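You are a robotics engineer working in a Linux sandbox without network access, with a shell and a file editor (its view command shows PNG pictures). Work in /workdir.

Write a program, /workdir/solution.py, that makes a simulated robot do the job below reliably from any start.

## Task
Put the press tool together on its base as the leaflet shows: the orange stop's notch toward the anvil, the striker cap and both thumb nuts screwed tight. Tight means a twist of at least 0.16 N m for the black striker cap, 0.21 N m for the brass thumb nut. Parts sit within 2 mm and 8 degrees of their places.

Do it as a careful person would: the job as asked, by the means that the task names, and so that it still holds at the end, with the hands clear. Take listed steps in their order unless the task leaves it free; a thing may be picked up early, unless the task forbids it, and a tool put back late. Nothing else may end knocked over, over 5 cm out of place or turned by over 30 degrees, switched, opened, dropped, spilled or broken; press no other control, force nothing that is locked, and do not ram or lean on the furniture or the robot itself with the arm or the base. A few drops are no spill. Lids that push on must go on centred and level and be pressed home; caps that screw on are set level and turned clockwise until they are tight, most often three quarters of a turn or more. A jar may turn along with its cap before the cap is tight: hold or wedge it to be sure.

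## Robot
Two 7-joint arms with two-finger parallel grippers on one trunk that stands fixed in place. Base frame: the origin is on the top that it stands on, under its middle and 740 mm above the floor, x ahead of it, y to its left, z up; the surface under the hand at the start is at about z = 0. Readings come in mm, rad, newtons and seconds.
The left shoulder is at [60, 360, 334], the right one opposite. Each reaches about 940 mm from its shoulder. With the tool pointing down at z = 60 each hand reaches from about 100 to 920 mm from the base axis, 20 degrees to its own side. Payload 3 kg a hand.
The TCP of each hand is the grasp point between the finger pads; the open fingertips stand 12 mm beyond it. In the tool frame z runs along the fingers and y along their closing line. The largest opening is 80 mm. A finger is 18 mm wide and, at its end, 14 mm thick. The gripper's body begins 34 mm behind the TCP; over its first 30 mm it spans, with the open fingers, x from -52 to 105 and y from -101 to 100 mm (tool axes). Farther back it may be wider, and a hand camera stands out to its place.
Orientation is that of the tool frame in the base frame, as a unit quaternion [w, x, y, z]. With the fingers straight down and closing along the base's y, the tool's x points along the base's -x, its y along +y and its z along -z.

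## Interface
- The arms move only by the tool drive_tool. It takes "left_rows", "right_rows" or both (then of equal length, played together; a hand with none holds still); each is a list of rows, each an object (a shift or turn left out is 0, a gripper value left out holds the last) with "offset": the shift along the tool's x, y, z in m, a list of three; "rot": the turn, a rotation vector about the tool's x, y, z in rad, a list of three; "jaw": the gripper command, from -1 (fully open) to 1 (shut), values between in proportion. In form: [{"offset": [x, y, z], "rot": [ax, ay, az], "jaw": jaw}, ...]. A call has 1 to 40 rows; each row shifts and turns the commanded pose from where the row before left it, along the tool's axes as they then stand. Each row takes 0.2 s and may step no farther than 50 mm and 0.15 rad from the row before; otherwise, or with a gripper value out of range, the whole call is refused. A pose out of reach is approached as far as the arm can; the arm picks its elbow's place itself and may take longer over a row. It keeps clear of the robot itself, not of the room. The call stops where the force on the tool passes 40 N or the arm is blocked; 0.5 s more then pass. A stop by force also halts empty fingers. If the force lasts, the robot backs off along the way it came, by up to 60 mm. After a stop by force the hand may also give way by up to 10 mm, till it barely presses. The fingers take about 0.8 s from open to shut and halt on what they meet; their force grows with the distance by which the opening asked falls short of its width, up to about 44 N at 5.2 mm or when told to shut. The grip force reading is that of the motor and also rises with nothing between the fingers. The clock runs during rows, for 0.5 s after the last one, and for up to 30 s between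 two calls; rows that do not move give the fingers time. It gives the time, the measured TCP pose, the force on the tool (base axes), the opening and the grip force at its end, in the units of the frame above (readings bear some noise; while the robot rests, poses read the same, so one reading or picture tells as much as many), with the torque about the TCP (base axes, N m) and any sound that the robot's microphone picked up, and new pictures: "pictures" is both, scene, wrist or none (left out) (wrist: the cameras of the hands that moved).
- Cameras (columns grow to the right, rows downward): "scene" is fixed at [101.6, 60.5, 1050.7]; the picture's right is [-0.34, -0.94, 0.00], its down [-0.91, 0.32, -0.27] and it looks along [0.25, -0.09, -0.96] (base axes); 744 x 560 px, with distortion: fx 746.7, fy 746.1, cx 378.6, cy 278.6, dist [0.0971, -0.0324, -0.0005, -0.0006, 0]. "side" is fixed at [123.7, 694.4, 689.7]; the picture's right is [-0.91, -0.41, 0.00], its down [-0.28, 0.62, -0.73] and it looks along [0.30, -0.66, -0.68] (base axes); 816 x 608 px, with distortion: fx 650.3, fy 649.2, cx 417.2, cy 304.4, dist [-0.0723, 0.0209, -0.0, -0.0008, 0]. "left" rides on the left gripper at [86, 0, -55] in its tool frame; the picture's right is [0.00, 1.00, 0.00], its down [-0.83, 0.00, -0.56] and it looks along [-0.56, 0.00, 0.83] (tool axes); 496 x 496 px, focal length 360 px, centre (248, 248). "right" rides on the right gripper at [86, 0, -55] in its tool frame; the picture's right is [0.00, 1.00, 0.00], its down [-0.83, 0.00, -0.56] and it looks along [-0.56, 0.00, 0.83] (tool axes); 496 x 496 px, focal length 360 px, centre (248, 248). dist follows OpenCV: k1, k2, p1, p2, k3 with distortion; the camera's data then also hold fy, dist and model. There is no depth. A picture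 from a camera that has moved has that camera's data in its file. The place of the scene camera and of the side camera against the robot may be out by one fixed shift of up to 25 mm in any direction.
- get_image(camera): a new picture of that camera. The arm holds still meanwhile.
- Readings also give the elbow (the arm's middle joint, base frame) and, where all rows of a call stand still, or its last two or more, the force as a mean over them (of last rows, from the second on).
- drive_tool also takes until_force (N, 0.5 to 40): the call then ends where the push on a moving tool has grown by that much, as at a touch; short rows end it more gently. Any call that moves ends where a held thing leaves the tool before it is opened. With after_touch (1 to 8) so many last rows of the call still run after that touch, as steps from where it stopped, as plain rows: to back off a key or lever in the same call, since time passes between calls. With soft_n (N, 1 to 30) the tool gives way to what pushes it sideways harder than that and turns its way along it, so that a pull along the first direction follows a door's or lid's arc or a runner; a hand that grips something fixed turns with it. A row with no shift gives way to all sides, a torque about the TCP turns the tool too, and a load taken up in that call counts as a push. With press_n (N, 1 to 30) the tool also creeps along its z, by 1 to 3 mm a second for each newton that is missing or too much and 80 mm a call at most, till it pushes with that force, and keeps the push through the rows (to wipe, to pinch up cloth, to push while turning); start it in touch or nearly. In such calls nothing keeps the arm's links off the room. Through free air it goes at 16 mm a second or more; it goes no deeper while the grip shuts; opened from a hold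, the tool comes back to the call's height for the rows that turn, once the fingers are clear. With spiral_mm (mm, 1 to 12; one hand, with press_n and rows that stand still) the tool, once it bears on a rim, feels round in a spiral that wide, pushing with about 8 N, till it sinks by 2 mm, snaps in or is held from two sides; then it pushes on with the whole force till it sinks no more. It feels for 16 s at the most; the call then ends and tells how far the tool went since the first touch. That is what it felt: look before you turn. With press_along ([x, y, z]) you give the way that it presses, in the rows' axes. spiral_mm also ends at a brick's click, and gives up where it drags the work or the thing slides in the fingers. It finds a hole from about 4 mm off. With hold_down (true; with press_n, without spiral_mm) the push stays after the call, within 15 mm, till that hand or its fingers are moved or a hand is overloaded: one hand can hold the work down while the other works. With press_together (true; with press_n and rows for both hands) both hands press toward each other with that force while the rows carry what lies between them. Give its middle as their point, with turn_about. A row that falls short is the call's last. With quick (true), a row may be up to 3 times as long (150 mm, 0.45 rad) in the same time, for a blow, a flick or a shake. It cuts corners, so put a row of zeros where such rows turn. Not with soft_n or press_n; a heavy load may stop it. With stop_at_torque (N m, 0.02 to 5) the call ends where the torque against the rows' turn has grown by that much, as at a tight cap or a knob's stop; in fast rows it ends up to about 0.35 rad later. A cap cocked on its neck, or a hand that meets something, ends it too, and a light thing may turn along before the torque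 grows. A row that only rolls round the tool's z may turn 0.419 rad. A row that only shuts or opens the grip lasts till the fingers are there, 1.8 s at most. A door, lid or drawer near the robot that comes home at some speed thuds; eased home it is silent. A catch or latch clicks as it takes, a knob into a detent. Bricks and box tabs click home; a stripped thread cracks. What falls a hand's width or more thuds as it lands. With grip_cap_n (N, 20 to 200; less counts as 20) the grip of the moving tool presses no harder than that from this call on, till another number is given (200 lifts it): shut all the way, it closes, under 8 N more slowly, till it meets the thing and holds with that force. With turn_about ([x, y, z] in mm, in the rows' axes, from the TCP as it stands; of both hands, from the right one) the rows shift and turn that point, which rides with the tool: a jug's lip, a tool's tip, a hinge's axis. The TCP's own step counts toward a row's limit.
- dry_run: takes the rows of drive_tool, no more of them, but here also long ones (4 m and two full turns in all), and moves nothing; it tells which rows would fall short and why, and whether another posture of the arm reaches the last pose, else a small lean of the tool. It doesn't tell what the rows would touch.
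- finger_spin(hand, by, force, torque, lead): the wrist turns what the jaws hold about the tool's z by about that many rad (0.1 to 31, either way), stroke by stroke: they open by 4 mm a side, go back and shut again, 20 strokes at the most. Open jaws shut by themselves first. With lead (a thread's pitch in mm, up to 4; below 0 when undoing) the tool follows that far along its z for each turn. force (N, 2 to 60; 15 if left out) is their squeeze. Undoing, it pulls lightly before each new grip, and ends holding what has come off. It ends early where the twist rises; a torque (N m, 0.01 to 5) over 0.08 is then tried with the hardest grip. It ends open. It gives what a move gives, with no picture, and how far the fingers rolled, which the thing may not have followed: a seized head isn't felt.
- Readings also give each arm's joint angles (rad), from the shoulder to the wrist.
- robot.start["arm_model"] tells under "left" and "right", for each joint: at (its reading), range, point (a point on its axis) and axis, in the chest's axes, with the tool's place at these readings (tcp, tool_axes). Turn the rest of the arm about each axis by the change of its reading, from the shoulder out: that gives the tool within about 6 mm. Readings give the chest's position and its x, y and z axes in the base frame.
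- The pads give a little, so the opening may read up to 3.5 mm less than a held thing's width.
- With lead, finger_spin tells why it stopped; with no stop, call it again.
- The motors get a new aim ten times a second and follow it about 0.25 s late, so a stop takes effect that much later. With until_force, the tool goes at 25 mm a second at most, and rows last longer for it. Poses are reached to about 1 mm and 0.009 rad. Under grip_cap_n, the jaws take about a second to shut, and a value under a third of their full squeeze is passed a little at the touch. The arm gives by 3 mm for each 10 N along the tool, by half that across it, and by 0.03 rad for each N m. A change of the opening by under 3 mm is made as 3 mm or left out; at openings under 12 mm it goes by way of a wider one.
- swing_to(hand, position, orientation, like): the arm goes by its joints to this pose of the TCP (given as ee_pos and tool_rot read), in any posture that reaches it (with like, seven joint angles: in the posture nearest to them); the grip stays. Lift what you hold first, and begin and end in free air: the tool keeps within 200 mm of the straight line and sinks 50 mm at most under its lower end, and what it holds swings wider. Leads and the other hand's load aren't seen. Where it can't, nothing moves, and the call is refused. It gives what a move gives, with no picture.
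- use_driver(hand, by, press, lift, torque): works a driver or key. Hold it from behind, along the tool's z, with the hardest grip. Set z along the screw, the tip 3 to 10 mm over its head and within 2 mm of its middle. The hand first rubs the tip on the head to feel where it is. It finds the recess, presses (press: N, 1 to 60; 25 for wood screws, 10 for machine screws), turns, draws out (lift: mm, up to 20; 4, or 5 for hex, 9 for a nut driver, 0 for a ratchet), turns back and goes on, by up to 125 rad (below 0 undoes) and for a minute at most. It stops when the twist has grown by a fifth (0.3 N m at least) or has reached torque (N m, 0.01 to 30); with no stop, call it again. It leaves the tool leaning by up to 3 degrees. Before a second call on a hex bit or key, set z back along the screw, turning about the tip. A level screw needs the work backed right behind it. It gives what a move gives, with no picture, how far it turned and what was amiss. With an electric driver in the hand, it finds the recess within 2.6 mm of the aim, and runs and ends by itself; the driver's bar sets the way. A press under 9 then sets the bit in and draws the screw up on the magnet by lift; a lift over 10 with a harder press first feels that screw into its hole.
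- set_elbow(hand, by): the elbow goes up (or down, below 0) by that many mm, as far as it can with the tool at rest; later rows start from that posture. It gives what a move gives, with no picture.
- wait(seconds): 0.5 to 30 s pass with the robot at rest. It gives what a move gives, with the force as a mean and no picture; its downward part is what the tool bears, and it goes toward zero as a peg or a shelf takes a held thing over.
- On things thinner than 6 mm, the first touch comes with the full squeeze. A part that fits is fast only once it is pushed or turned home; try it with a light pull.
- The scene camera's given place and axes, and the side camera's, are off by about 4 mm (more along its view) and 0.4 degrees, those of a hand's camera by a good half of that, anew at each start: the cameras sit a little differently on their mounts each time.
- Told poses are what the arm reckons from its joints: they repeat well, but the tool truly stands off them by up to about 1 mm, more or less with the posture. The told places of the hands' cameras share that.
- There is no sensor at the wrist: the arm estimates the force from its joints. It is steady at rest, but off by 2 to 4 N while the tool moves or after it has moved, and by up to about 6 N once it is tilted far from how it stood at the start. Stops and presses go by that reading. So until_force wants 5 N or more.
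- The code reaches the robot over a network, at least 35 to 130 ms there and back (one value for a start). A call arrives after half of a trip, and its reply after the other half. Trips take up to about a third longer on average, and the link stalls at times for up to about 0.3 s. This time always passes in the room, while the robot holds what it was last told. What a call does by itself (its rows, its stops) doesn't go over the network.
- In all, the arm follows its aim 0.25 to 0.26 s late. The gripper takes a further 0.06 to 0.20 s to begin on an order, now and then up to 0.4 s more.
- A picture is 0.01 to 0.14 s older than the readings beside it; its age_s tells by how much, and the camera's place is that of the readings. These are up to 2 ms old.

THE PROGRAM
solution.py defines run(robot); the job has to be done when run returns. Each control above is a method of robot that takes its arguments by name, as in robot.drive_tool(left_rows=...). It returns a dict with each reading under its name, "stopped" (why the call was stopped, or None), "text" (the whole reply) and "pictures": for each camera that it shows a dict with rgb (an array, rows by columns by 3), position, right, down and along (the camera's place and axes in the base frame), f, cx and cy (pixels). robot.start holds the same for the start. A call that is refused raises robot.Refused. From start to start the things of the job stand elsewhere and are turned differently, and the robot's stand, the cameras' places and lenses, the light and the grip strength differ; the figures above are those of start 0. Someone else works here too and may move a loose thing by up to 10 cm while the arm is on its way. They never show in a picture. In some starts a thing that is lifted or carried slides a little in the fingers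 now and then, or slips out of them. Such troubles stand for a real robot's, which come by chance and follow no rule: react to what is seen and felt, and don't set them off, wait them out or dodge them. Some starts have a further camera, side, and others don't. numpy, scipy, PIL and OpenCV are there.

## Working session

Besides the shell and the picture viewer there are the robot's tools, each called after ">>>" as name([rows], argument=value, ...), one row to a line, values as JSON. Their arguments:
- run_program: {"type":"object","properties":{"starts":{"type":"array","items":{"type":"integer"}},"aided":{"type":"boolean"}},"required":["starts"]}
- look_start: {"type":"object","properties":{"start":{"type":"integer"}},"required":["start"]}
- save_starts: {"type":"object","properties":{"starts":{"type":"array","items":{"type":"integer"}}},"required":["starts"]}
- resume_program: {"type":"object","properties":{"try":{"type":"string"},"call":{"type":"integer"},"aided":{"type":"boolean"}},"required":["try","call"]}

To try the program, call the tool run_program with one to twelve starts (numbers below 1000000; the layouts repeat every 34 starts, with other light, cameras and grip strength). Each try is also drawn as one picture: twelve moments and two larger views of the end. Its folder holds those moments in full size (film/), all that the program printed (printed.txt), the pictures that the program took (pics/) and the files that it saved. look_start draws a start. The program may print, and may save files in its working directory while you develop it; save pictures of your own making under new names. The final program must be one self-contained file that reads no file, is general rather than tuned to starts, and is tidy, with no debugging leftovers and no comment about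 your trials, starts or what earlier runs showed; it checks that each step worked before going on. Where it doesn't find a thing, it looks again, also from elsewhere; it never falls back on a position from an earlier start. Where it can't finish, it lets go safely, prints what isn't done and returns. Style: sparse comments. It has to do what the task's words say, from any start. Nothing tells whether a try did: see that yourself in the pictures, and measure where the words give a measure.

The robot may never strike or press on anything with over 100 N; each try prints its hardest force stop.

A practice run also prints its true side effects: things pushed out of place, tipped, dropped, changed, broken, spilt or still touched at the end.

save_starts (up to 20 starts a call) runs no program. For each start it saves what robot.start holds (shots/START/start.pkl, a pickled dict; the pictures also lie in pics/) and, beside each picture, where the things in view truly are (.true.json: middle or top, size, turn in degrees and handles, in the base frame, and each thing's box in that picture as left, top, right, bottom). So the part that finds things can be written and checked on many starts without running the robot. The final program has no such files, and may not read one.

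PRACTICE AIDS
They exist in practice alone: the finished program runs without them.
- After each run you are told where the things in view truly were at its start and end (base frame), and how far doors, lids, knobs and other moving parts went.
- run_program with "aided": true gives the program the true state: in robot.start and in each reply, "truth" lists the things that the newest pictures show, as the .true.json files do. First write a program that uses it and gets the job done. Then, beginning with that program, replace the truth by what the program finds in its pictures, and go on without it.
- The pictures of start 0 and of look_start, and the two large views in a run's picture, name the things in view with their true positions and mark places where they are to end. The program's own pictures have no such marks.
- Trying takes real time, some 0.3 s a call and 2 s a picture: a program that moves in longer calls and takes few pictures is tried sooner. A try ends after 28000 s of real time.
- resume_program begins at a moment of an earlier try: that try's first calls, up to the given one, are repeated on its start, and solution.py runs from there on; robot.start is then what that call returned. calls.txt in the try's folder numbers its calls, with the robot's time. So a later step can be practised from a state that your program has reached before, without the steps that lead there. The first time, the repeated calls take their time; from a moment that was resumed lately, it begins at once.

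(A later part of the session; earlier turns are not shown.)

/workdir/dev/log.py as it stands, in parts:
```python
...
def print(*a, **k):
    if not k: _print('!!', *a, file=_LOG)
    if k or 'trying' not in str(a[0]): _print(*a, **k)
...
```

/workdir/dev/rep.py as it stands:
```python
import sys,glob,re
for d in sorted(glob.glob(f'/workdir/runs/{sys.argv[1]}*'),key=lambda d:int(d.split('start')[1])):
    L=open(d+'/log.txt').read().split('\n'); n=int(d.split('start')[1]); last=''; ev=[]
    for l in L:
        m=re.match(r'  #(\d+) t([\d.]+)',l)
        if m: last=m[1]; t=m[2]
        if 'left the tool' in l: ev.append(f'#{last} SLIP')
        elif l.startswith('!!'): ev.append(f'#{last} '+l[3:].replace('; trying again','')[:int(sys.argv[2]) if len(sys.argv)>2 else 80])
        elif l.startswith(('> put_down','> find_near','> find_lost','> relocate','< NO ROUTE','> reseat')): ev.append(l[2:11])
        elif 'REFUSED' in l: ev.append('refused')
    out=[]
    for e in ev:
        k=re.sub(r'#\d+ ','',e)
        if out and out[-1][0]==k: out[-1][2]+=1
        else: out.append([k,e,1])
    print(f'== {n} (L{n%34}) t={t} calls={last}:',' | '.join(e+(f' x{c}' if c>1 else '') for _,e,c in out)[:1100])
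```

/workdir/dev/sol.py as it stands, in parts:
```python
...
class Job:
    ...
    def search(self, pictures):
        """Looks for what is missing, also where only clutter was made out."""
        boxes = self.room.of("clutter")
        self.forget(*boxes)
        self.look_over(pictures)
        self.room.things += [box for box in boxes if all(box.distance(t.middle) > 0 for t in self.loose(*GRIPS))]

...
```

>>> run_program(starts=[70,72,75,81,83,89,90,99,68,76,82,91], aided=true)

```text
start 70: the program ran to its end; ended at 591 s after 440 calls; force stops 0; side effects: none; picture: runs/015_start70/film.png
truly, at the start (base frame, mm): press tool base middle [352.0, -446.0, 61.0], turned -84.0 degrees; brass anvil middle [383.0, -632.0, 11.0], turned -88.0 degrees; steel dowel middle [335.0, -699.0, 23.0], turned -115.0 degrees; steel dowel middle [319.0, -736.0, 23.0], turned -115.0 degrees; orange back stop middle [461.0, -294.0, 6.0], turned 58.0 degrees; black stop collar middle [210.0, -375.0, 13.0], turned -154.0 degrees; blue die spring middle [134.0, -632.0, 16.0], turned -75.0 degrees; black stop collar middle [469.0, -589.0, 13.0], turned 97.0 degrees; blue die spring middle [465.0, -402.0, 16.0], turned -81.0 degrees; silver stripper plate middle [237.0, -140.0, 18.0], turned -88.0 degrees; red top plate middle [410.0, -269.0, 18.0], turned 174.0 degrees; steel punch middle [105.0, -743.0, 34.0], turned 52.0 degrees; black striker cap middle [486.0, -724.0, 16.0], turned -35.0 degrees; brass thumb nut middle [133.0, -456.0, 8.0], turned -130.0 degrees; brass thumb nut middle [220.0, -446.0, 8.0], turned -27.0 degrees; yellow flat plunger middle [368.0, 37.0, 21.0], turned -90.0 degrees
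truly, at the end (base frame, mm): press tool base middle [352.0, -446.0, 61.0], turned -84.0 degrees; brass anvil middle [351.0, -446.0, 25.0], turned 9.0 degrees; steel dowel middle [385.0, -418.0, 31.0], turned -54.0 degrees; steel dowel middle [390.0, -466.0, 31.0], turned -69.0 degrees; orange back stop middle [385.0, -443.0, 30.0], turned -84.0 degrees; black stop collar middle [345.0, -386.0, 37.0], turned -133.0 degrees; black stop collar middle [358.0, -505.0, 37.0], turned 88.0 degrees; blue die spring middle [345.0, -386.0, 74.0], turned -74.0 degrees; silver stripper plate middle [352.0, -446.0, 54.0], turned 96.0 degrees; red top plate middle [352.0, -446.0, 100.0], turned 96.0 degrees; black striker cap middle [352.0, -446.0, 125.0], turned 7.0 degrees; brass thumb nut middle [133.0, -456.0, 8.0], turned -130.0 degrees; brass thumb nut middle [220.0, -446.0, 8.0], turned -27.0 degrees
Giving up: the cap could not be put in its place
Not done: cap, nut, nut

start 72: the program ran to its end; ended at 425 s after 317 calls; force stops 0; side effects: die top is still touched; picture: runs/015_start72/film.png
truly, at the start (base frame, mm): press tool base middle [265.0, 12.0, 61.0], turned -90.0 degrees; brass anvil middle [329.0, -138.0, 11.0], turned 170.0 degrees; steel dowel middle [335.0, -313.0, 23.0], turned -60.0 degrees; steel dowel middle [355.0, -347.0, 23.0], turned -60.0 degrees; orange back stop middle [379.0, -48.0, 6.0], turned 61.0 degrees; black stop collar middle [316.0, 202.0, 13.0], turned 45.0 degrees; blue die spring middle [80.0, -100.0, 16.0], turned 139.0 degrees; black stop collar middle [162.0, -78.0, 13.0], turned 53.0 degrees; blue die spring middle [407.0, 110.0, 16.0], turned -154.0 degrees; silver stripper plate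 middle [221.0, 298.0, 18.0], turned -79.0 degrees; red top plate middle [133.0, 148.0, 10.0], turned -11.0 degrees; steel punch middle [141.0, -281.0, 34.0], turned -73.0 degrees; black striker cap middle [346.0, -227.0, 16.0], turned -111.0 degrees; brass thumb nut middle [184.0, -162.0, 8.0], turned -137.0 degrees; brass thumb nut middle [273.0, -176.0, 8.0], turned 167.0 degrees; press tool leaflet middle [550.0, -61.0, 133.0], turned -91.0 degrees
truly, at the end (base frame, mm): press tool base middle [265.0, 12.0, 61.0], turned -90.0 degrees; brass anvil middle [265.0, 12.0, 25.0], turned -161.0 degrees; steel dowel middle [301.0, 36.0, 31.0], turned 29.0 degrees; steel dowel middle [301.0, -12.0, 31.0], turned -31.0 degrees; orange back stop middle [299.0, 12.0, 30.0], turned -90.0 degrees; black stop collar middle [265.0, 72.0, 37.0], turned 30.0 degrees; blue die spring middle [266.0, -48.0, 74.0], turned -160.0 degrees; black stop collar middle [265.0, -48.0, 37.0], turned 82.0 degrees; blue die spring middle [264.0, 72.0, 74.0], turned 176.0 degrees; silver stripper plate middle [265.0, 12.0, 54.0], turned -90.0 degrees; red top plate middle [354.0, 193.0, 158.0], turned -44.0 degrees; steel punch middle [141.0, -281.0, 34.0], turned -73.0 degrees; black striker cap middle [346.0, -227.0, 16.0], turned -111.0 degrees; brass thumb nut middle [184.0, -162.0, 8.0], turned -137.0 degrees; brass thumb nut middle [273.0, -176.0, 8.0], turned 167.0 degrees; wooden plate rest middle [275.0, 306.0, 7.0], turned -82.0 degrees
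Giving up: the plate could not be put in its place
the left arm finds no clear way
Not done: plate, punch, cap, nut, nut

start 75: the program ran to its end; ended at 906 s after 596 calls; force stops 0; side effects: none; picture: runs/015_start75/film.png
truly, at the start (base frame, mm): press tool base middle [341.0, 59.0, 61.0], turned 152.0 degrees; brass anvil middle [181.0, 76.0, 11.0], turned 139.0 degrees; steel dowel middle [358.0, -254.0, 23.0], turned -94.0 degrees; steel dowel middle [355.0, -294.0, 23.0], turned -94.0 degrees; orange back stop middle [220.0, -88.0, 6.0], turned 42.0 degrees; black stop collar middle [419.0, -113.0, 13.0], turned 21.0 degrees; blue die spring middle [90.0, -185.0, 16.0], turned 24.0 degrees; black stop collar middle [157.0, -19.0, 13.0], turned -174.0 degrees; blue die spring middle [447.0, -413.0, 16.0], turned 98.0 degrees; silver stripper plate middle [234.0, 315.0, 18.0], turned -92.0 degrees; red top plate middle [383.0, 294.0, 24.0], turned 70.0 degrees; steel punch middle [155.0, -266.0, 34.0], turned -75.0 degrees; black striker cap middle [540.0, -252.0, 16.0], turned 131.0 degrees; brass thumb nut middle [89.0, 55.0, 8.0], turned -8.0 degrees; brass thumb nut middle [340.0, -148.0, 8.0], turned -25.0 degrees; press tool leaflet middle [599.0, 55.0, 133.0], turned -99.0 degrees
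truly, at the end (base frame, mm): press tool base middle [340.0, 58.0, 61.0], turned 151.0 degrees; brass anvil middle [340.0, 58.0, 25.0], turned 95.0 degrees; steel dowel middle [344.0, 15.0, 31.0], turned -149.0 degrees; steel dowel middle [302.0, 38.0, 31.0], turned -89.0 degrees; orange back stop middle [325.0, 28.0, 30.0], turned 152.0 degrees; black stop collar middle [393.0, 29.0, 37.0], turned 38.0 degrees; blue die spring middle [393.0, 29.0, 74.0], turned 101.0 degrees; black stop collar middle [288.0, 87.0, 37.0], turned 174.0 degrees; blue die spring middle [288.0, 86.0, 74.0], turned -170.0 degrees; silver stripper plate middle [341.0, 58.0, 54.0], turned -29.0 degrees; red top plate middle [340.0, 58.0, 100.0], turned -29.0 degrees; steel punch middle [340.0, 58.0, 85.0], turned -162.0 degrees; black striker cap middle [340.0, 58.0, 120.0], turned 177.0 degrees; brass thumb nut middle [288.0, 86.0, 112.0], turned -66.0 degrees; brass thumb nut middle [393.0, 29.0, 112.0], turned 1.0 degrees
The press tool is together.

start 81: the program ran to its end; ended at 859 s after 603 calls; force stops 0; side effects: none; picture: runs/015_start81/film.png
truly, at the start (base frame, mm): press tool base middle [241.0, -4.0, 61.0], turned -89.0 degrees; brass anvil middle [267.0, -212.0, 11.0], turned 160.0 degrees; steel dowel middle [236.0, -316.0, 23.0], turned -74.0 degrees; steel dowel middle [246.0, -354.0, 23.0], turned -74.0 degrees; orange back stop middle [316.0, 142.0, 6.0], turned -57.0 degrees; black stop collar middle [347.0, 64.0, 13.0], turned 66.0 degrees; blue die spring middle [428.0, -6.0, 16.0], turned 86.0 degrees; black stop collar middle [372.0, -230.0, 13.0], turned 174.0 degrees; blue die spring middle [367.0, -182.0, 16.0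], turned 118.0 degrees; silver stripper plate middle [236.0, 290.0, 18.0], turned -110.0 degrees; red top plate middle [127.0, 93.0, 10.0], turned 106.0 degrees; steel punch middle [146.0, -151.0, 34.0], turned 13.0 degrees; black striker cap middle [493.0, -344.0, 16.0], turned -47.0 degrees; brass thumb nut middle [57.0, -172.0, 8.0], turned 84.0 degrees; brass thumb nut middle [83.0, -53.0, 8.0], turned -51.0 degrees; press tool leaflet middle [566.0, -29.0, 133.0], turned -86.0 degrees
truly, at the end (base frame, mm): press tool base middle [240.0, -4.0, 61.0], turned -88.0 degrees; brass anvil middle [240.0, -4.0, 25.0], turned -168.0 degrees; steel dowel middle [275.0, 21.0, 31.0], turned -133.0 degrees; steel dowel middle [276.0, -27.0, 31.0], turned -88.0 degrees; orange back stop middle [273.0, -3.0, 30.0], turned -88.0 degrees; black stop collar middle [238.0, 56.0, 37.0], turned 67.0 degrees; blue die spring middle [238.0, 56.0, 74.0], turned 99.0 degrees; black stop collar middle [242.0, -64.0, 37.0], turned 161.0 degrees; blue die spring middle [242.0, -64.0, 74.0], turned 116.0 degrees; silver stripper plate middle [240.0, -4.0, 54.0], turned 92.0 degrees; red top plate middle [240.0, -4.0, 100.0], turned 92.0 degrees; steel punch middle [240.0, -4.0, 85.0], turned 28.0 degrees; black striker cap middle [240.0, -4.0, 120.0], turned -27.0 degrees; brass thumb nut middle [242.0, -64.0, 112.0], turned -13.0 degrees; brass thumb nut middle [238.0, 56.0, 112.0], turned -12.0 degrees
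The press tool is together.

start 83: the program ran to its end; ended at 404 s after 242 calls; force stops 0; side effects: none; picture: runs/015_start83/film.png
truly, at the start (base frame, mm): press tool base middle [315.0, -438.0, 61.0], turned -90.0 degrees; brass anvil middle [73.0, -603.0, 11.0], turned -151.0 degrees; steel dowel middle [272.0, -650.0, 23.0], turned -80.0 degrees; steel dowel middle [278.0, -690.0, 23.0], turned -80.0 degrees; orange back stop middle [481.0, -378.0, 6.0], turned -123.0 degrees; black stop collar middle [341.0, -806.0, 13.0], turned -143.0 degrees; blue die spring middle [145.0, -720.0, 16.0], turned -147.0 degrees; blue die spring middle [416.0, -718.0, 16.0], turned -162.0 degrees; silver stripper plate middle [190.0, -212.0, 18.0], turned -62.0 degrees; red top plate middle [283.0, -123.0, 23.0], turned -56.0 degrees; steel punch middle [128.0, -778.0, 34.0], turned 3.0 degrees; black striker cap middle [362.0, -706.0, 16.0], turned 12.0 degrees; brass thumb nut middle [194.0, -543.0, 8.0], turned 133.0 degrees; brass thumb nut middle [427.0, -557.0, 8.0], turned 49.0 degrees; yellow flat plunger middle [368.0, 37.0, 21.0], turned -90.0 degrees; red flat plunger middle [368.0, 95.0, 21.0], turned -90.0 degrees
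truly, at the end (base frame, mm): press tool base middle [315.0, -438.0, 61.0], turned -90.0 degrees; brass anvil middle [315.0, -438.0, 25.0], turned -58.0 degrees; steel dowel middle [351.0, -414.0, 31.0], turned -34.0 degrees; steel dowel middle [351.0, -462.0, 31.0], turned -45.0 degrees; orange back stop middle [475.0, -109.0, 6.0], turned -180.0 degrees; black stop collar middle [341.0, -806.0, 13.0], turned -143.0 degrees; blue die spring middle [145.0, -720.0, 16.0], turned -147.0 degrees; black stop collar middle [183.0, -460.0, 13.0], turned 93.0 degrees; blue die spring middle [416.0, -718.0, 16.0], turned -162.0 degrees; silver stripper plate middle [190.0, -212.0, 18.0], turned -62.0 degrees; red top plate middle [283.0, -123.0, 23.0], turned -56.0 degrees; steel punch middle [128.0, -778.0, 34.0], turned 3.0 degrees; black striker cap middle [362.0, -706.0, 16.0], turned 12.0 degrees; brass thumb nut middle [194.0, -543.0, 8.0], turned 133.0 degrees; brass thumb nut middle [427.0, -557.0, 8.0], turned 49.0 degrees
Giving up: the stop could not be put in its place
Not done: stop, collar, collar, stripper, spring, spring, plate, punch, cap, nut, nut

start 89: the program ran to its end; ended at 353 s after 245 calls; force stops 0; side effects: die stripper is still touched; picture: runs/015_start89/film.png
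truly, at the start (base frame, mm): press tool base middle [154.0, -134.0, 61.0], turned -45.0 degrees; brass anvil middle [206.0, -295.0, 11.0], turned 141.0 degrees; steel dowel middle [368.0, -444.0, 23.0], turned -87.0 degrees; steel dowel middle [370.0, -484.0, 23.0], turned -87.0 degrees; orange back stop middle [327.0, -48.0, 6.0], turned 16.0 degrees; black stop collar middle [434.0, -99.0, 13.0], turned 104.0 degrees; blue die spring middle [286.0, -285.0, 16.0], turned -140.0 degrees; black stop collar middle [539.0, -451.0, 13.0], turned -140.0 degrees; blue die spring middle [350.0, -653.0, 16.0], turned 13.0 degrees; silver stripper plate middle [278.0, 180.0, 18.0], turned -99.0 degrees; red top plate middle [378.0, 124.0, 24.0], turned 67.0 degrees; steel punch middle [363.0, -388.0, 34.0], turned 53.0 degrees; black striker cap middle [369.0, -269.0, 16.0], turned 177.0 degrees; brass thumb nut middle [143.0, -448.0, 8.0], turned 53.0 degrees; brass thumb nut middle [245.0, -568.0, 8.0], turned -62.0 degrees; wooden pin block middle [370.0, -490.0, 10.0], turned -87.0 degrees
truly, at the end (base frame, mm): press tool base middle [154.0, -134.0, 61.0], turned -45.0 degrees; brass anvil middle [153.0, -133.0, 25.0], turned -144.0 degrees; steel dowel middle [163.0, -91.0, 31.0], turned 9.0 degrees; steel dowel middle [197.0, -125.0, 31.0], turned -14.0 degrees; orange back stop middle [179.0, -110.0, 30.0], turned -45.0 degrees; black stop collar middle [112.0, -91.0, 37.0], turned 51.0 degrees; blue die spring middle [286.0, -285.0, 16.0], turned -140.0 degrees; black stop collar middle [196.0, -176.0, 37.0], turned -50.0 degrees; blue die spring middle [350.0, -653.0, 16.0], turned 13.0 degrees; silver stripper plate middle [278.0, 179.0, 147.0], turned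 -99.0 degrees; red top plate middle [378.0, 124.0, 24.0], turned 67.0 degrees; steel punch middle [363.0, -388.0, 34.0], turned 53.0 degrees; black striker cap middle [369.0, -269.0, 16.0], turned 177.0 degrees; brass thumb nut middle [143.0, -448.0, 8.0], turned 53.0 degrees; brass thumb nut middle [245.0, -568.0, 8.0], turned -62.0 degrees; wooden plate rest middle [332.0, 169.0, 7.0], turned -102.0 degrees
Giving up: the stripper could not be put in its place
the left arm finds no clear way
Not done: stripper, spring, spring, plate, punch, cap, nut, nut

start 90: the program ran to its end; ended at 1049 s after 784 calls; force stops 0; side effects: none; picture: runs/015_start90/film.png
truly, at the start (base frame, mm): press tool base middle [201.0, 104.0, 61.0], turned -180.0 degrees; brass anvil middle [202.0, -109.0, 11.0], turned 82.0 degrees; steel dowel middle [447.0, -251.0, 23.0], turned -65.0 degrees; steel dowel middle [464.0, -287.0, 23.0], turned -65.0 degrees; orange back stop middle [158.0, 261.0, 6.0], turned -109.0 degrees; black stop collar middle [347.0, -117.0, 13.0], turned -45.0 degrees; blue die spring middle [207.0, -221.0, 16.0], turned 172.0 degrees; black stop collar middle [439.0, 13.0, 13.0], turned -89.0 degrees; blue die spring middle [197.0, -59.0, 16.0], turned -168.0 degrees; silver stripper plate middle [298.0, 300.0, 18.0], turned -84.0 degrees; red top plate middle [417.0, 367.0, 17.0], turned -179.0 degrees; steel punch middle [69.0, -113.0, 34.0], turned 51.0 degrees; black striker cap middle [357.0, 72.0, 16.0], turned -81.0 degrees; brass thumb nut middle [384.0, -42.0, 8.0], turned -84.0 degrees; brass thumb nut middle [315.0, -26.0, 8.0], turned -65.0 degrees; press tool leaflet middle [598.0, 66.0, 133.0], turned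 -90.0 degrees
truly, at the end (base frame, mm): press tool base middle [201.0, 104.0, 61.0], turned -180.0 degrees; brass anvil middle [201.0, 103.0, 25.0], turned 142.0 degrees; steel dowel middle [225.0, 67.0, 31.0], turned 31.0 degrees; steel dowel middle [177.0, 67.0, 31.0], turned 0.0 degrees; orange back stop middle [201.0, 70.0, 30.0], turned 180.0 degrees; black stop collar middle [261.0, 104.0, 37.0], turned -21.0 degrees; blue die spring middle [141.0, 103.0, 74.0], turned 6.0 degrees; black stop collar middle [141.0, 103.0, 37.0], turned -45.0 degrees; blue die spring middle [261.0, 104.0, 74.0], turned -168.0 degrees; silver stripper plate middle [201.0, 104.0, 54.0], turned 0.0 degrees; red top plate middle [201.0, 104.0, 100.0], turned 180.0 degrees; steel punch middle [201.0, 104.0, 85.0], turned 32.0 degrees; black striker cap middle [201.0, 104.0, 120.0], turned -66.0 degrees; brass thumb nut middle [141.0, 103.0, 112.0], turned -150.0 degrees; brass thumb nut middle [261.0, 104.0, 112.0], turned -98.0 degrees
The press tool is together.

start 99: the program ran to its end; ended at 713 s after 590 calls; force stops 0; side effects: die nut is still touched; picture: runs/015_start99/film.png
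truly, at the start (base frame, mm): press tool base middle [169.0, 65.0, 61.0], turned -179.0 degrees; brass anvil middle [217.0, -122.0, 11.0], turned 74.0 degrees; steel dowel middle [390.0, -280.0, 23.0], turned -84.0 degrees; steel dowel middle [394.0, -320.0, 23.0], turned -84.0 degrees; orange back stop middle [381.0, 140.0, 6.0], turned 140.0 degrees; black stop collar middle [301.0, -390.0, 13.0], turned -40.0 degrees; blue die spring middle [347.0, -36.0, 16.0], turned -125.0 degrees; black stop collar middle [194.0, -264.0, 13.0], turned -171.0 degrees; blue die spring middle [490.0, -377.0, 16.0], turned -136.0 degrees; silver stripper plate middle [206.0, 227.0, 18.0], turned -86.0 degrees; red top plate middle [389.0, 277.0, 10.0], turned 116.0 degrees; steel punch middle [540.0, -470.0, 34.0], turned -37.0 degrees; black striker cap middle [587.0, -230.0, 16.0], turned 147.0 degrees; brass thumb nut middle [406.0, -188.0, 8.0], turned 90.0 degrees; brass thumb nut middle [329.0, -458.0, 8.0], turned -135.0 degrees; press tool leaflet middle [582.0, 90.0, 133.0], turned -85.0 degrees
truly, at the end (base frame, mm): press tool base middle [169.0, 64.0, 61.0], turned -179.0 degrees; brass anvil middle [169.0, 65.0, 25.0], turned 104.0 degrees; steel dowel middle [194.0, 29.0, 31.0], turned -144.0 degrees; steel dowel middle [146.0, 28.0, 31.0], turned 168.0 degrees; orange back stop middle [170.0, 31.0, 30.0], turned -179.0 degrees; black stop collar middle [110.0, 63.0, 37.0], turned -9.0 degrees; blue die spring middle [230.0, 66.0, 74.0], turned -129.0 degrees; black stop collar middle [229.0, 66.0, 37.0], turned 70.0 degrees; blue die spring middle [110.0, 63.0, 74.0], turned -50.0 degrees; silver stripper plate middle [169.0, 65.0, 54.0], turned 1.0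 degrees; red top plate middle [170.0, 65.0, 100.0], turned 1.0 degrees; steel punch middle [170.0, 65.0, 85.0], turned 56.0 degrees; black striker cap middle [170.0, 65.0, 120.0], turned -148.0 degrees; brass thumb nut middle [229.0, 66.0, 112.0], turned 154.0 degrees; brass thumb nut middle [375.0, -207.0, 154.0], turned 176.0 degrees; wooden pin block middle [394.0, -326.0, 10.0], turned -84.0 degrees
Giving up: the nut could not be put in its place
the right arm finds no clear way
Not done: nut

start 68: the program ran to its end; ended at 632 s after 322 calls; force stops 0; side effects: none; picture: runs/015_start68/film.png
truly, at the start (base frame, mm): press tool base middle [385.0, 39.0, 61.0], turned 9.0 degrees; brass anvil middle [235.0, 134.0, 11.0], turned 51.0 degrees; steel dowel middle [276.0, -151.0, 23.0], turned -82.0 degrees; steel dowel middle [282.0, -191.0, 23.0], turned -82.0 degrees; orange back stop middle [384.0, 173.0, 6.0], turned -72.0 degrees; black stop collar middle [382.0, -77.0, 13.0], turned 141.0 degrees; blue die spring middle [473.0, -67.0, 16.0], turned 160.0 degrees; black stop collar middle [103.0, -113.0, 13.0], turned 34.0 degrees; blue die spring middle [231.0, 39.0, 16.0], turned -14.0 degrees; silver stripper plate middle [226.0, 273.0, 18.0], turned -89.0 degrees; red top plate middle [346.0, 291.0, 24.0], turned -12.0 degrees; steel punch middle [409.0, -376.0, 34.0], turned -122.0 degrees; black striker cap middle [431.0, -151.0, 16.0], turned 139.0 degrees; brass thumb nut middle [302.0, -326.0, 8.0], turned 110.0 degrees; brass thumb nut middle [606.0, -285.0, 8.0], turned -69.0 degrees; press tool leaflet middle [609.0, 7.0, 133.0], turned -92.0 degrees
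truly, at the end (base frame, mm): press tool base middle [385.0, 39.0, 61.0], turned 9.0 degrees; brass anvil middle [385.0, 39.0, 25.0], turned 30.0 degrees; steel dowel middle [356.0, 71.0, 31.0], turned -96.0 degrees; steel dowel middle [403.0, 79.0, 31.0], turned -66.0 degrees; orange back stop middle [380.0, 72.0, 30.0], turned 9.0 degrees; black stop collar middle [326.0, 30.0, 37.0], turned 150.0 degrees; blue die spring middle [473.0, -67.0, 16.0], turned 160.0 degrees; black stop collar middle [444.0, 48.0, 37.0], turned 122.0 degrees; blue die spring middle [231.0, 39.0, 16.0], turned -14.0 degrees; silver stripper plate middle [226.0, 273.0, 18.0], turned -89.0 degrees; red top plate middle [346.0, 291.0, 24.0], turned -12.0 degrees; steel punch middle [409.0, -376.0, 34.0], turned -122.0 degrees; black striker cap middle [431.0, -151.0, 16.0], turned 139.0 degrees; brass thumb nut middle [302.0, -326.0, 8.0], turned 110.0 degrees; brass thumb nut middle [606.0, -285.0, 8.0], turned -69.0 degrees
Giving up: the stripper could not be put in its place
Not done: stripper, spring, spring, plate, punch, cap, nut, nut

start 76: the program ran to its end; ended at 777 s after 539 calls; force stops 0; side effects: none; picture: runs/015_start76/film.png
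truly, at the start (base frame, mm): press tool base middle [209.0, 119.0, 61.0], turned -128.0 degrees; brass anvil middle [330.0, -112.0, 11.0], turned 49.0 degrees; steel dowel middle [422.0, -229.0, 23.0], turned -94.0 degrees; steel dowel middle [419.0, -269.0, 23.0], turned -94.0 degrees; orange back stop middle [397.0, 104.0, 6.0], turned -167.0 degrees; black stop collar middle [340.0, 192.0, 13.0], turned 137.0 degrees; blue die spring middle [144.0, -65.0, 16.0], turned -28.0 degrees; black stop collar middle [545.0, -311.0, 13.0], turned 0.0 degrees; blue die spring middle [340.0, 51.0, 16.0], turned 41.0 degrees; silver stripper plate middle [286.0, 317.0, 18.0], turned -63.0 degrees; red top plate middle [430.0, 333.0, 23.0], turned 167.0 degrees; steel punch middle [194.0, -75.0, 34.0], turned -24.0 degrees; black striker cap middle [242.0, -150.0, 16.0], turned 87.0 degrees; brass thumb nut middle [336.0, -190.0, 8.0], turned 21.0 degrees; brass thumb nut middle [228.0, -272.0, 8.0], turned -91.0 degrees; press tool leaflet middle [603.0, 50.0, 133.0], turned -89.0 degrees
truly, at the end (base frame, mm): press tool base middle [209.0, 119.0, 61.0], turned -128.0 degrees; brass anvil middle [209.0, 119.0, 25.0], turned 86.0 degrees; steel dowel middle [252.0, 116.0, 31.0], turned 6.0 degrees; steel dowel middle [222.0, 78.0, 31.0], turned -38.0 degrees; orange back stop middle [236.0, 98.0, 30.0], turned -129.0 degrees; black stop collar middle [246.0, 166.0, 37.0], turned 143.0 degrees; blue die spring middle [172.0, 72.0, 74.0], turned -76.0 degrees; black stop collar middle [172.0, 72.0, 37.0], turned 75.0 degrees; blue die spring middle [246.0, 167.0, 74.0], turned 74.0 degrees; silver stripper plate middle [209.0, 120.0, 54.0], turned -128.0 degrees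; red top plate middle [209.0, 119.0, 100.0], turned -129.0 degrees; steel punch middle [209.0, 120.0, 85.0], turned -3.0 degrees; black striker cap middle [209.0, 119.0, 120.0], turned -97.0 degrees; brass thumb nut middle [246.0, 166.0, 112.0], turned 31.0 degrees; brass thumb nut middle [172.0, 72.0, 112.0], turned 116.0 degrees
The press tool is together.

start 82: the program ran to its end; ended at 905 s after 686 calls; force stops 0; side effects: none; picture: runs/015_start82/film.png
truly, at the start (base frame, mm): press tool base middle [384.0, -373.0, 61.0], turned 2.0 degrees; brass anvil middle [266.0, -481.0, 11.0], turned 116.0 degrees; steel dowel middle [380.0, -627.0, 23.0], turned -90.0 degrees; steel dowel middle [380.0, -667.0, 23.0], turned -90.0 degrees; orange back stop middle [329.0, -230.0, 6.0], turned -143.0 degrees; black stop collar middle [437.0, -203.0, 13.0], turned 140.0 degrees; blue die spring middle [420.0, -528.0, 16.0], turned -40.0 degrees; black stop collar middle [343.0, -560.0, 13.0], turned 176.0 degrees; blue die spring middle [484.0, -687.0, 16.0], turned 174.0 degrees; silver stripper plate middle [369.0, -5.0, 18.0], turned -123.0 degrees; red top plate middle [205.0, -330.0, 10.0], turned 81.0 degrees; steel punch middle [196.0, -483.0, 34.0], turned 51.0 degrees; black striker cap middle [121.0, -702.0, 16.0], turned -149.0 degrees; brass thumb nut middle [250.0, -607.0, 8.0], turned -57.0 degrees; brass thumb nut middle [298.0, -741.0, 8.0], turned 140.0 degrees; wooden plate rest middle [413.0, -38.0, 7.0], turned -126.0 degrees
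truly, at the end (base frame, mm): press tool base middle [384.0, -372.0, 61.0], turned 2.0 degrees; brass anvil middle [384.0, -372.0, 25.0], turned 58.0 degrees; steel dowel middle [359.0, -337.0, 31.0], turned -28.0 degrees; steel dowel middle [406.0, -335.0, 31.0], turned -43.0 degrees; orange back stop middle [382.0, -338.0, 30.0], turned 2.0 degrees; black stop collar middle [444.0, -370.0, 37.0], turned 100.0 degrees; blue die spring middle [324.0, -375.0, 74.0], turned -10.0 degrees; black stop collar middle [324.0, -374.0, 37.0], turned -157.0 degrees; blue die spring middle [444.0, -369.0, 74.0], turned -138.0 degrees; silver stripper plate middle [384.0, -372.0, 54.0], turned -177.0 degrees; red top plate middle [384.0, -372.0, 100.0], turned -178.0 degrees; steel punch middle [383.0, -373.0, 85.0], turned 68.0 degrees; black striker cap middle [384.0, -372.0, 120.0], turned -73.0 degrees; brass thumb nut middle [324.0, -375.0, 112.0], turned -47.0 degrees; brass thumb nut middle [444.0, -370.0, 112.0], turned -175.0 degrees
The press tool is together.

start 91: the program ran to its end; ended at 748 s after 562 calls; force stops 0; side effects: none; picture: runs/015_start91/film.png
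truly, at the start (base frame, mm): press tool base middle [344.0, 88.0, 61.0], turned 95.0 degrees; brass anvil middle [108.0, -143.0, 11.0], turned 148.0 degrees; steel dowel middle [385.0, -145.0, 23.0], turned -107.0 degrees; steel dowel middle [373.0, -183.0, 23.0], turned -107.0 degrees; orange back stop middle [398.0, 439.0, 6.0], turned 36.0 degrees; black stop collar middle [210.0, -95.0, 13.0], turned -149.0 degrees; blue die spring middle [258.0, -274.0, 16.0], turned 104.0 degrees; black stop collar middle [445.0, -62.0, 13.0], turned -140.0 degrees; blue die spring middle [401.0, -335.0, 16.0], turned 90.0 degrees; silver stripper plate middle [294.0, 297.0, 18.0], turned -76.0 degrees; red top plate middle [142.0, 172.0, 10.0], turned -157.0 degrees; steel punch middle [256.0, -216.0, 34.0], turned 75.0 degrees; black striker cap middle [212.0, -164.0, 16.0], turned 169.0 degrees; brass thumb nut middle [179.0, -333.0, 8.0], turned -123.0 degrees; brass thumb nut middle [437.0, -395.0, 8.0], turned 162.0 degrees; press tool leaflet middle [607.0, 71.0, 133.0], turned -91.0 degrees
truly, at the end (base frame, mm): press tool base middle [343.0, 88.0, 61.0], turned 95.0 degrees; brass anvil middle [343.0, 88.0, 25.0], turned -147.0 degrees; steel dowel middle [310.0, 61.0, 31.0], turned -55.0 degrees; steel dowel middle [305.0, 109.0, 31.0], turned -85.0 degrees; orange back stop middle [309.0, 85.0, 30.0], turned 95.0 degrees; black stop collar middle [338.0, 148.0, 37.0], turned -114.0 degrees; blue die spring middle [348.0, 29.0, 74.0], turned 148.0 degrees; black stop collar middle [348.0, 29.0, 37.0], turned -163.0 degrees; blue die spring middle [339.0, 148.0, 74.0], turned 146.0 degrees; silver stripper plate middle [343.0, 88.0, 54.0], turned -85.0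 degrees; red top plate middle [344.0, 89.0, 100.0], turned 95.0 degrees; steel punch middle [344.0, 89.0, 85.0], turned 124.0 degrees; black striker cap middle [344.0, 89.0, 125.0], turned 125.0 degrees; brass thumb nut middle [349.0, 29.0, 112.0], turned 158.0 degrees; brass thumb nut middle [338.0, 148.0, 112.0], turned -166.0 degrees
The press tool is together.
```

```bash
cd /workdir; python3 dev/rep.py 015 70
```

```text
== 68 (L0) t=631.9 calls=322: find_near | #157 no hand can take the stripper | find_near | #166 no hand can take the stripper | find_lost | find_near x2 | #182 no hand can take the stripper | find_lost | find_near | #213 no hand can take the stripper | find_lost | find_near | #244 no hand can take the stripper | find_lost | find_near | #274 no hand can take the stripper | find_lost | find_near | #304 no hand can take the stripper | find_lost | find_near x2 | #319 no hand can take the stripper | #321 Giving up: the stripper could not be put in its place | #322 Not done: stripper, spring, spring, plate, punch, cap, nut, nut
== 70 (L2) t=591.0 calls=440: refused x4 | #48 the right arm finds no clear way | refused x4 | #54 the right arm finds no clear way | put_down  x2 | find_near | find_lost | find_near | refused x4 | #355 the right arm finds no clear way | refused x4 | #361 the right arm finds no clear way | refused x4 | #367 the right arm finds no clear way | refused x4 | #373 the right arm finds no clear way | refused x4 | #379 the right arm finds no clear way | refused x4 | #385 the right arm finds no clear way | refused x4 | #391 the right arm finds no clear way | refused x4 | #397 the right arm finds no clear way | refused x4 | #403 the right arm finds no clear way | refused x4 | #409 the right arm finds no clear way | refused x4 | #415 the right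 arm finds no clear way | refused x4 | #421 the right arm finds no clear way | refused x4 | #427 the right arm finds no clear way | refused x4 | #433 the right arm finds no clear way | #438 Giving up: the cap could not be put in its place | #440 Not done: cap, nut, nut
== 72 (L4) t=423.6 calls=313: find_near | refused x4 | #211 the left arm finds no clear way | refused x4 | #239 the left arm finds no clear way | refused x4 | #241 the left arm finds no clear way | put_down  | refused x4 | #247 the left arm finds no clear way | put_down  | refused x4 | #253 the left arm finds no clear way | put_down  | refused x4 | #258 the left arm finds no clear way | put_down  | refused x4 | #263 the left arm finds no clear way | put_down  | refused x4 | #268 the left arm finds no clear way | put_down  | refused x4 | #273 the left arm finds no clear way | put_down  | refused x4 | #278 the left arm finds no clear way | put_down  | refused x4 | #283 the left arm finds no clear way | put_down  | refused x4 | #288 the left arm finds no clear way | put_down  | refused x4 | #293 the left arm finds no clear way | put_down  | refused x4 | #298 the left arm finds no clear way | put_down  | refused x4 | #303 the left arm finds no clear way | put_down  | refused x4 | #308 the left arm finds no clear way | #313 Giving up: the plate could not be put in its place | put_down  | refused x4 | #313 the left arm
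== 75 (L7) t=905.8 calls=596: #156 the fingers did not get round the stripper: stopped in row 1 (right ha | #260 the punch did not go in x2 | put_down  | #596 The press tool is together.
== 76 (L8) t=777.4 calls=539: refused x4 | #173 the right arm finds no clear way | #539 The press tool is together.
== 81 (L13) t=858.8 calls=603: #205 SLIP | #205 the spring is not in the fingers | find_lost | #603 The press tool is together.
== 82 (L14) t=905.1 calls=686: find_near x3 | #244 SLIP x2 | find_lost | #686 The press tool is together.
== 83 (L15) t=403.8 calls=242: find_near | #112 SLIP x2 | find_lost | #130 the stop is not in the fingers | #132 SLIP | find_lost | #154 SLIP x2 | find_lost | #177 the stop is not in the fingers | find_lost | #205 SLIP | #205 the stop is not in the fingers | find_lost | refused x4 | #229 the right arm finds no clear way | #234 Giving up: the stop could not be put in its place | put_down  | #242 Not done: stop, collar, collar, stripper, spring, spring, plate, punch
== 89 (L21) t=350.4 calls=241: find_near | refused x4 | #163 the left arm finds no clear way | refused x4 | #169 the left arm finds no clear way | put_down  | refused x4 | #175 the left arm finds no clear way | put_down  | refused x4 | #181 the left arm finds no clear way | put_down  | refused x4 | #186 the left arm finds no clear way | put_down  | refused x4 | #191 the left arm finds no clear way | put_down  | refused x4 | #196 the left arm finds no clear way | put_down  | refused x4 | #201 the left arm finds no clear way | put_down  | refused x4 | #206 the left arm finds no clear way | put_down  | refused x4 | #211 the left arm finds no clear way | put_down  | refused x4 | #216 the left arm finds no clear way | put_down  | refused x4 | #221 the left arm finds no clear way | put_down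  | refused x4 | #226 the left arm finds no clear way | put_down  | refused x4 | #231 the left arm finds no clear way | put_down  | refused x4 | #236 the left arm finds no clear way | #241 Giving up: the stripper could not be put in its place | put_down  | refused x4 | #241 the left arm finds no clear way | #241 Not done: stripper, sp
== 90 (L22) t=1048.7 calls=784: refused x4 | #44 the left arm finds no clear way | refused x4 | #50 the left arm finds no clear way | put_down  | refused x4 | #120 the right arm finds no clear way | find_near | refused x4 | #232 the right arm finds no clear way | #537 SLIP | #537 the nut is not in the fingers | find_lost | find_near x5 | #602 the nut is not in the fingers | find_lost | #784 The press tool is together.
== 91 (L23) t=748.0 calls=562: find_near | refused x4 | #219 the left arm finds no clear way | #228 the left hand did not get through: fell short | refused | #562 The press tool is together.
== 99 (L31) t=712.5 calls=586: refused x4 | #139 the right arm finds no clear way | refused x4 | #145 the right arm finds no clear way | put_down  | refused x4 | #507 the right arm finds no clear way | refused x4 | #516 the right arm finds no clear way | put_down  | refused x4 | #521 the right arm finds no clear way | put_down  | refused x4 | #526 the right arm finds no clear way | put_down  | refused x4 | #531 the right arm finds no clear way | put_down  | refused x4 | #536 the right arm finds no clear way | put_down  | refused x4 | #541 the right arm finds no clear way | put_down  | refused x4 | #546 the right arm finds no clear way | put_down  | refused x4 | #551 the right arm finds no clear way | put_down  | refused x4 | #556 the right arm finds no clear way | put_down  | refused x4 | #561 the right arm finds no clear way | put_down  |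 refused x4 | #566 the right arm finds no clear way | put_down  | refused x4 | #571 the right arm finds no clear way | put_down  | refused x4 | #576 the right arm finds no clear way | put_down  | refused x4 | #581 the right arm finds no clear way | #586 Giving up: the nut could n
```

```bash
cd /workdir; for d in runs/015_*; do grep -h "HELD" $d/log.txt | python3 -c "
import sys,re,numpy as np
o=[]
for l in sys.stdin:
    v=[np.array(x.split(),float) for x in re.findall(r'\[(.*?)\]',l)]; t=re.search(r'\] tilt (\S+)',l)[1]
    if np.abs(v[0]).max()>2.6 or int(t)>2 or np.abs(v[1]).max()>2.5: o.append(l[7:].strip().replace('true-grasp','').replace('seen-true','err'))
print('$d'[-7:],re.sub(' +',' ',' | '.join(o))[:900])"; done
```

```text
start68 
start70 collar [ 2.7 0.8 -1.3] tilt 1 err [-1.8 -0.8 1. ] tilt 1 sh 0.84
start72 
start75 anvil [-0.1 -1. 4.2] tilt 0 err [-0.6 1. 0.3] tilt 1 sh 0.80 | anvil [ 0.8 -0.7 4. ] tilt 0 err [-1.3 0.7 0.4] tilt 0 sh 0.83 | punch [ 1.9 -0.2 0.2] tilt 1 err [3.3 0.2 0.4] tilt 15 sh 0.60 | punch [ 1.3 -0.4 0.7] tilt 16 err [ 4. 0.4 -0.2] tilt 0 sh 0.57 | punch [ 0.5 -0.6 -4.9] tilt 11 err [ 0.9 0.6 -0.6] tilt 15 sh 0.81 | punch [ 1. -0. -4.2] tilt 4 err [ 0.6 0. -1.4] tilt 0 sh 0.73
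start76 anvil [ 0.7 -0.4 3.4] tilt 1 err [-0.9 0.4 -0.3] tilt 0 sh 0.79 | anvil [ 0.6 -0.4 2.8] tilt 0 err [-0.8 0.4 0.3] tilt 0 sh 0.80 | spring [-5.7 -0.1 1.8] tilt 0 err [0.4 0.1 0.6] tilt 7 sh 0.61 | spring [-5.4 -0.1 2.6] tilt 7 err [ 0.2 0.1 -0.2] tilt 0 sh 0.57
start81 stripper [-2.7 0.5 5.3] tilt 5 err [ 0.4 -0.5 -1.4] tilt 3 sh 0.77 | stripper [-2.6 1.1 5.5] tilt 1 err [ 0.3 -1.1 -1.7] tilt 0 sh 0.80 | spring [1.2 0.5 0.4] tilt 1 err [-7.9 -0.5 7.2] tilt 7 sh 0.62 | spring [ 0.9 -0.5 2.8] tilt 7 err [-8.2 0.5 5.8] tilt 1 sh 0.49
start82 
start83 dowel [ 2.5 -0.1 6.4] tilt 1 err [-0.8 0.1 0.1] tilt 1 sh 0.94 | dowel [2.7 0.3 5.6] tilt 1 err [-1. -0.3 0.9] tilt 0 sh 0.84
start89 anvil [-2.7 -0.1 0.9] tilt 2 err [1.1 0.1 0.6] tilt 1 sh 0.64 | dowel [ 2.7 0.1 -1.9] tilt 0 err [-2.8 -0.1 2.9] tilt 1 sh 0.83
start90 stop [0. 0.5 0. ] tilt 3 err [ 0.2 -0.5 -0.4] tilt 0 sh 0.84 | stop [ 0.4 0. -0.2] tilt 3 err [-0.2 -0. -0.2] tilt 0 sh 0.85
start91 
start99 spring [-2.6 0.7 -0.3] tilt 1 err [-2.8 -0.7 2.6] tilt 2 sh 0.78 | spring [-3.1 0. -0.6] tilt 2 err [-2.2 -0. 2.9] tilt 0 sh 0.79
```

```bash
cd /workdir; ls; wc -l src/*; ls runs
```

```text
dev
pics
runs
shots
solution.py
src
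start0
view
  111 src/00_head.py
  173 src/10_shapes.py
  100 src/20_arm.py
  236 src/25_plan.py
  183 src/30_picture.py
  157 src/40_hand.py
  108 src/45_rig.py
  306 src/50_find.py
  152 src/60_carry.py
  439 src/70_job.py
 1965 total
003_start4
004_start4
005_start4
006_start5
007_start0
007_start4
008_start2
009_start0
009_start3
009_start9
010_start9
011_start34
011_start35
011_start36
011_start37
011_start38
011_start39
011_start40
011_start41
011_start42
011_start43
011_start44
011_start45
012_start0
012_start1
012_start3
012_start4
012_start8
012_start9
013_start2
014_start2
015_start68
015_start70
015_start72
015_start75
015_start76
015_start81
015_start82
015_start83
015_start89
015_start90
015_start91
015_start99
```

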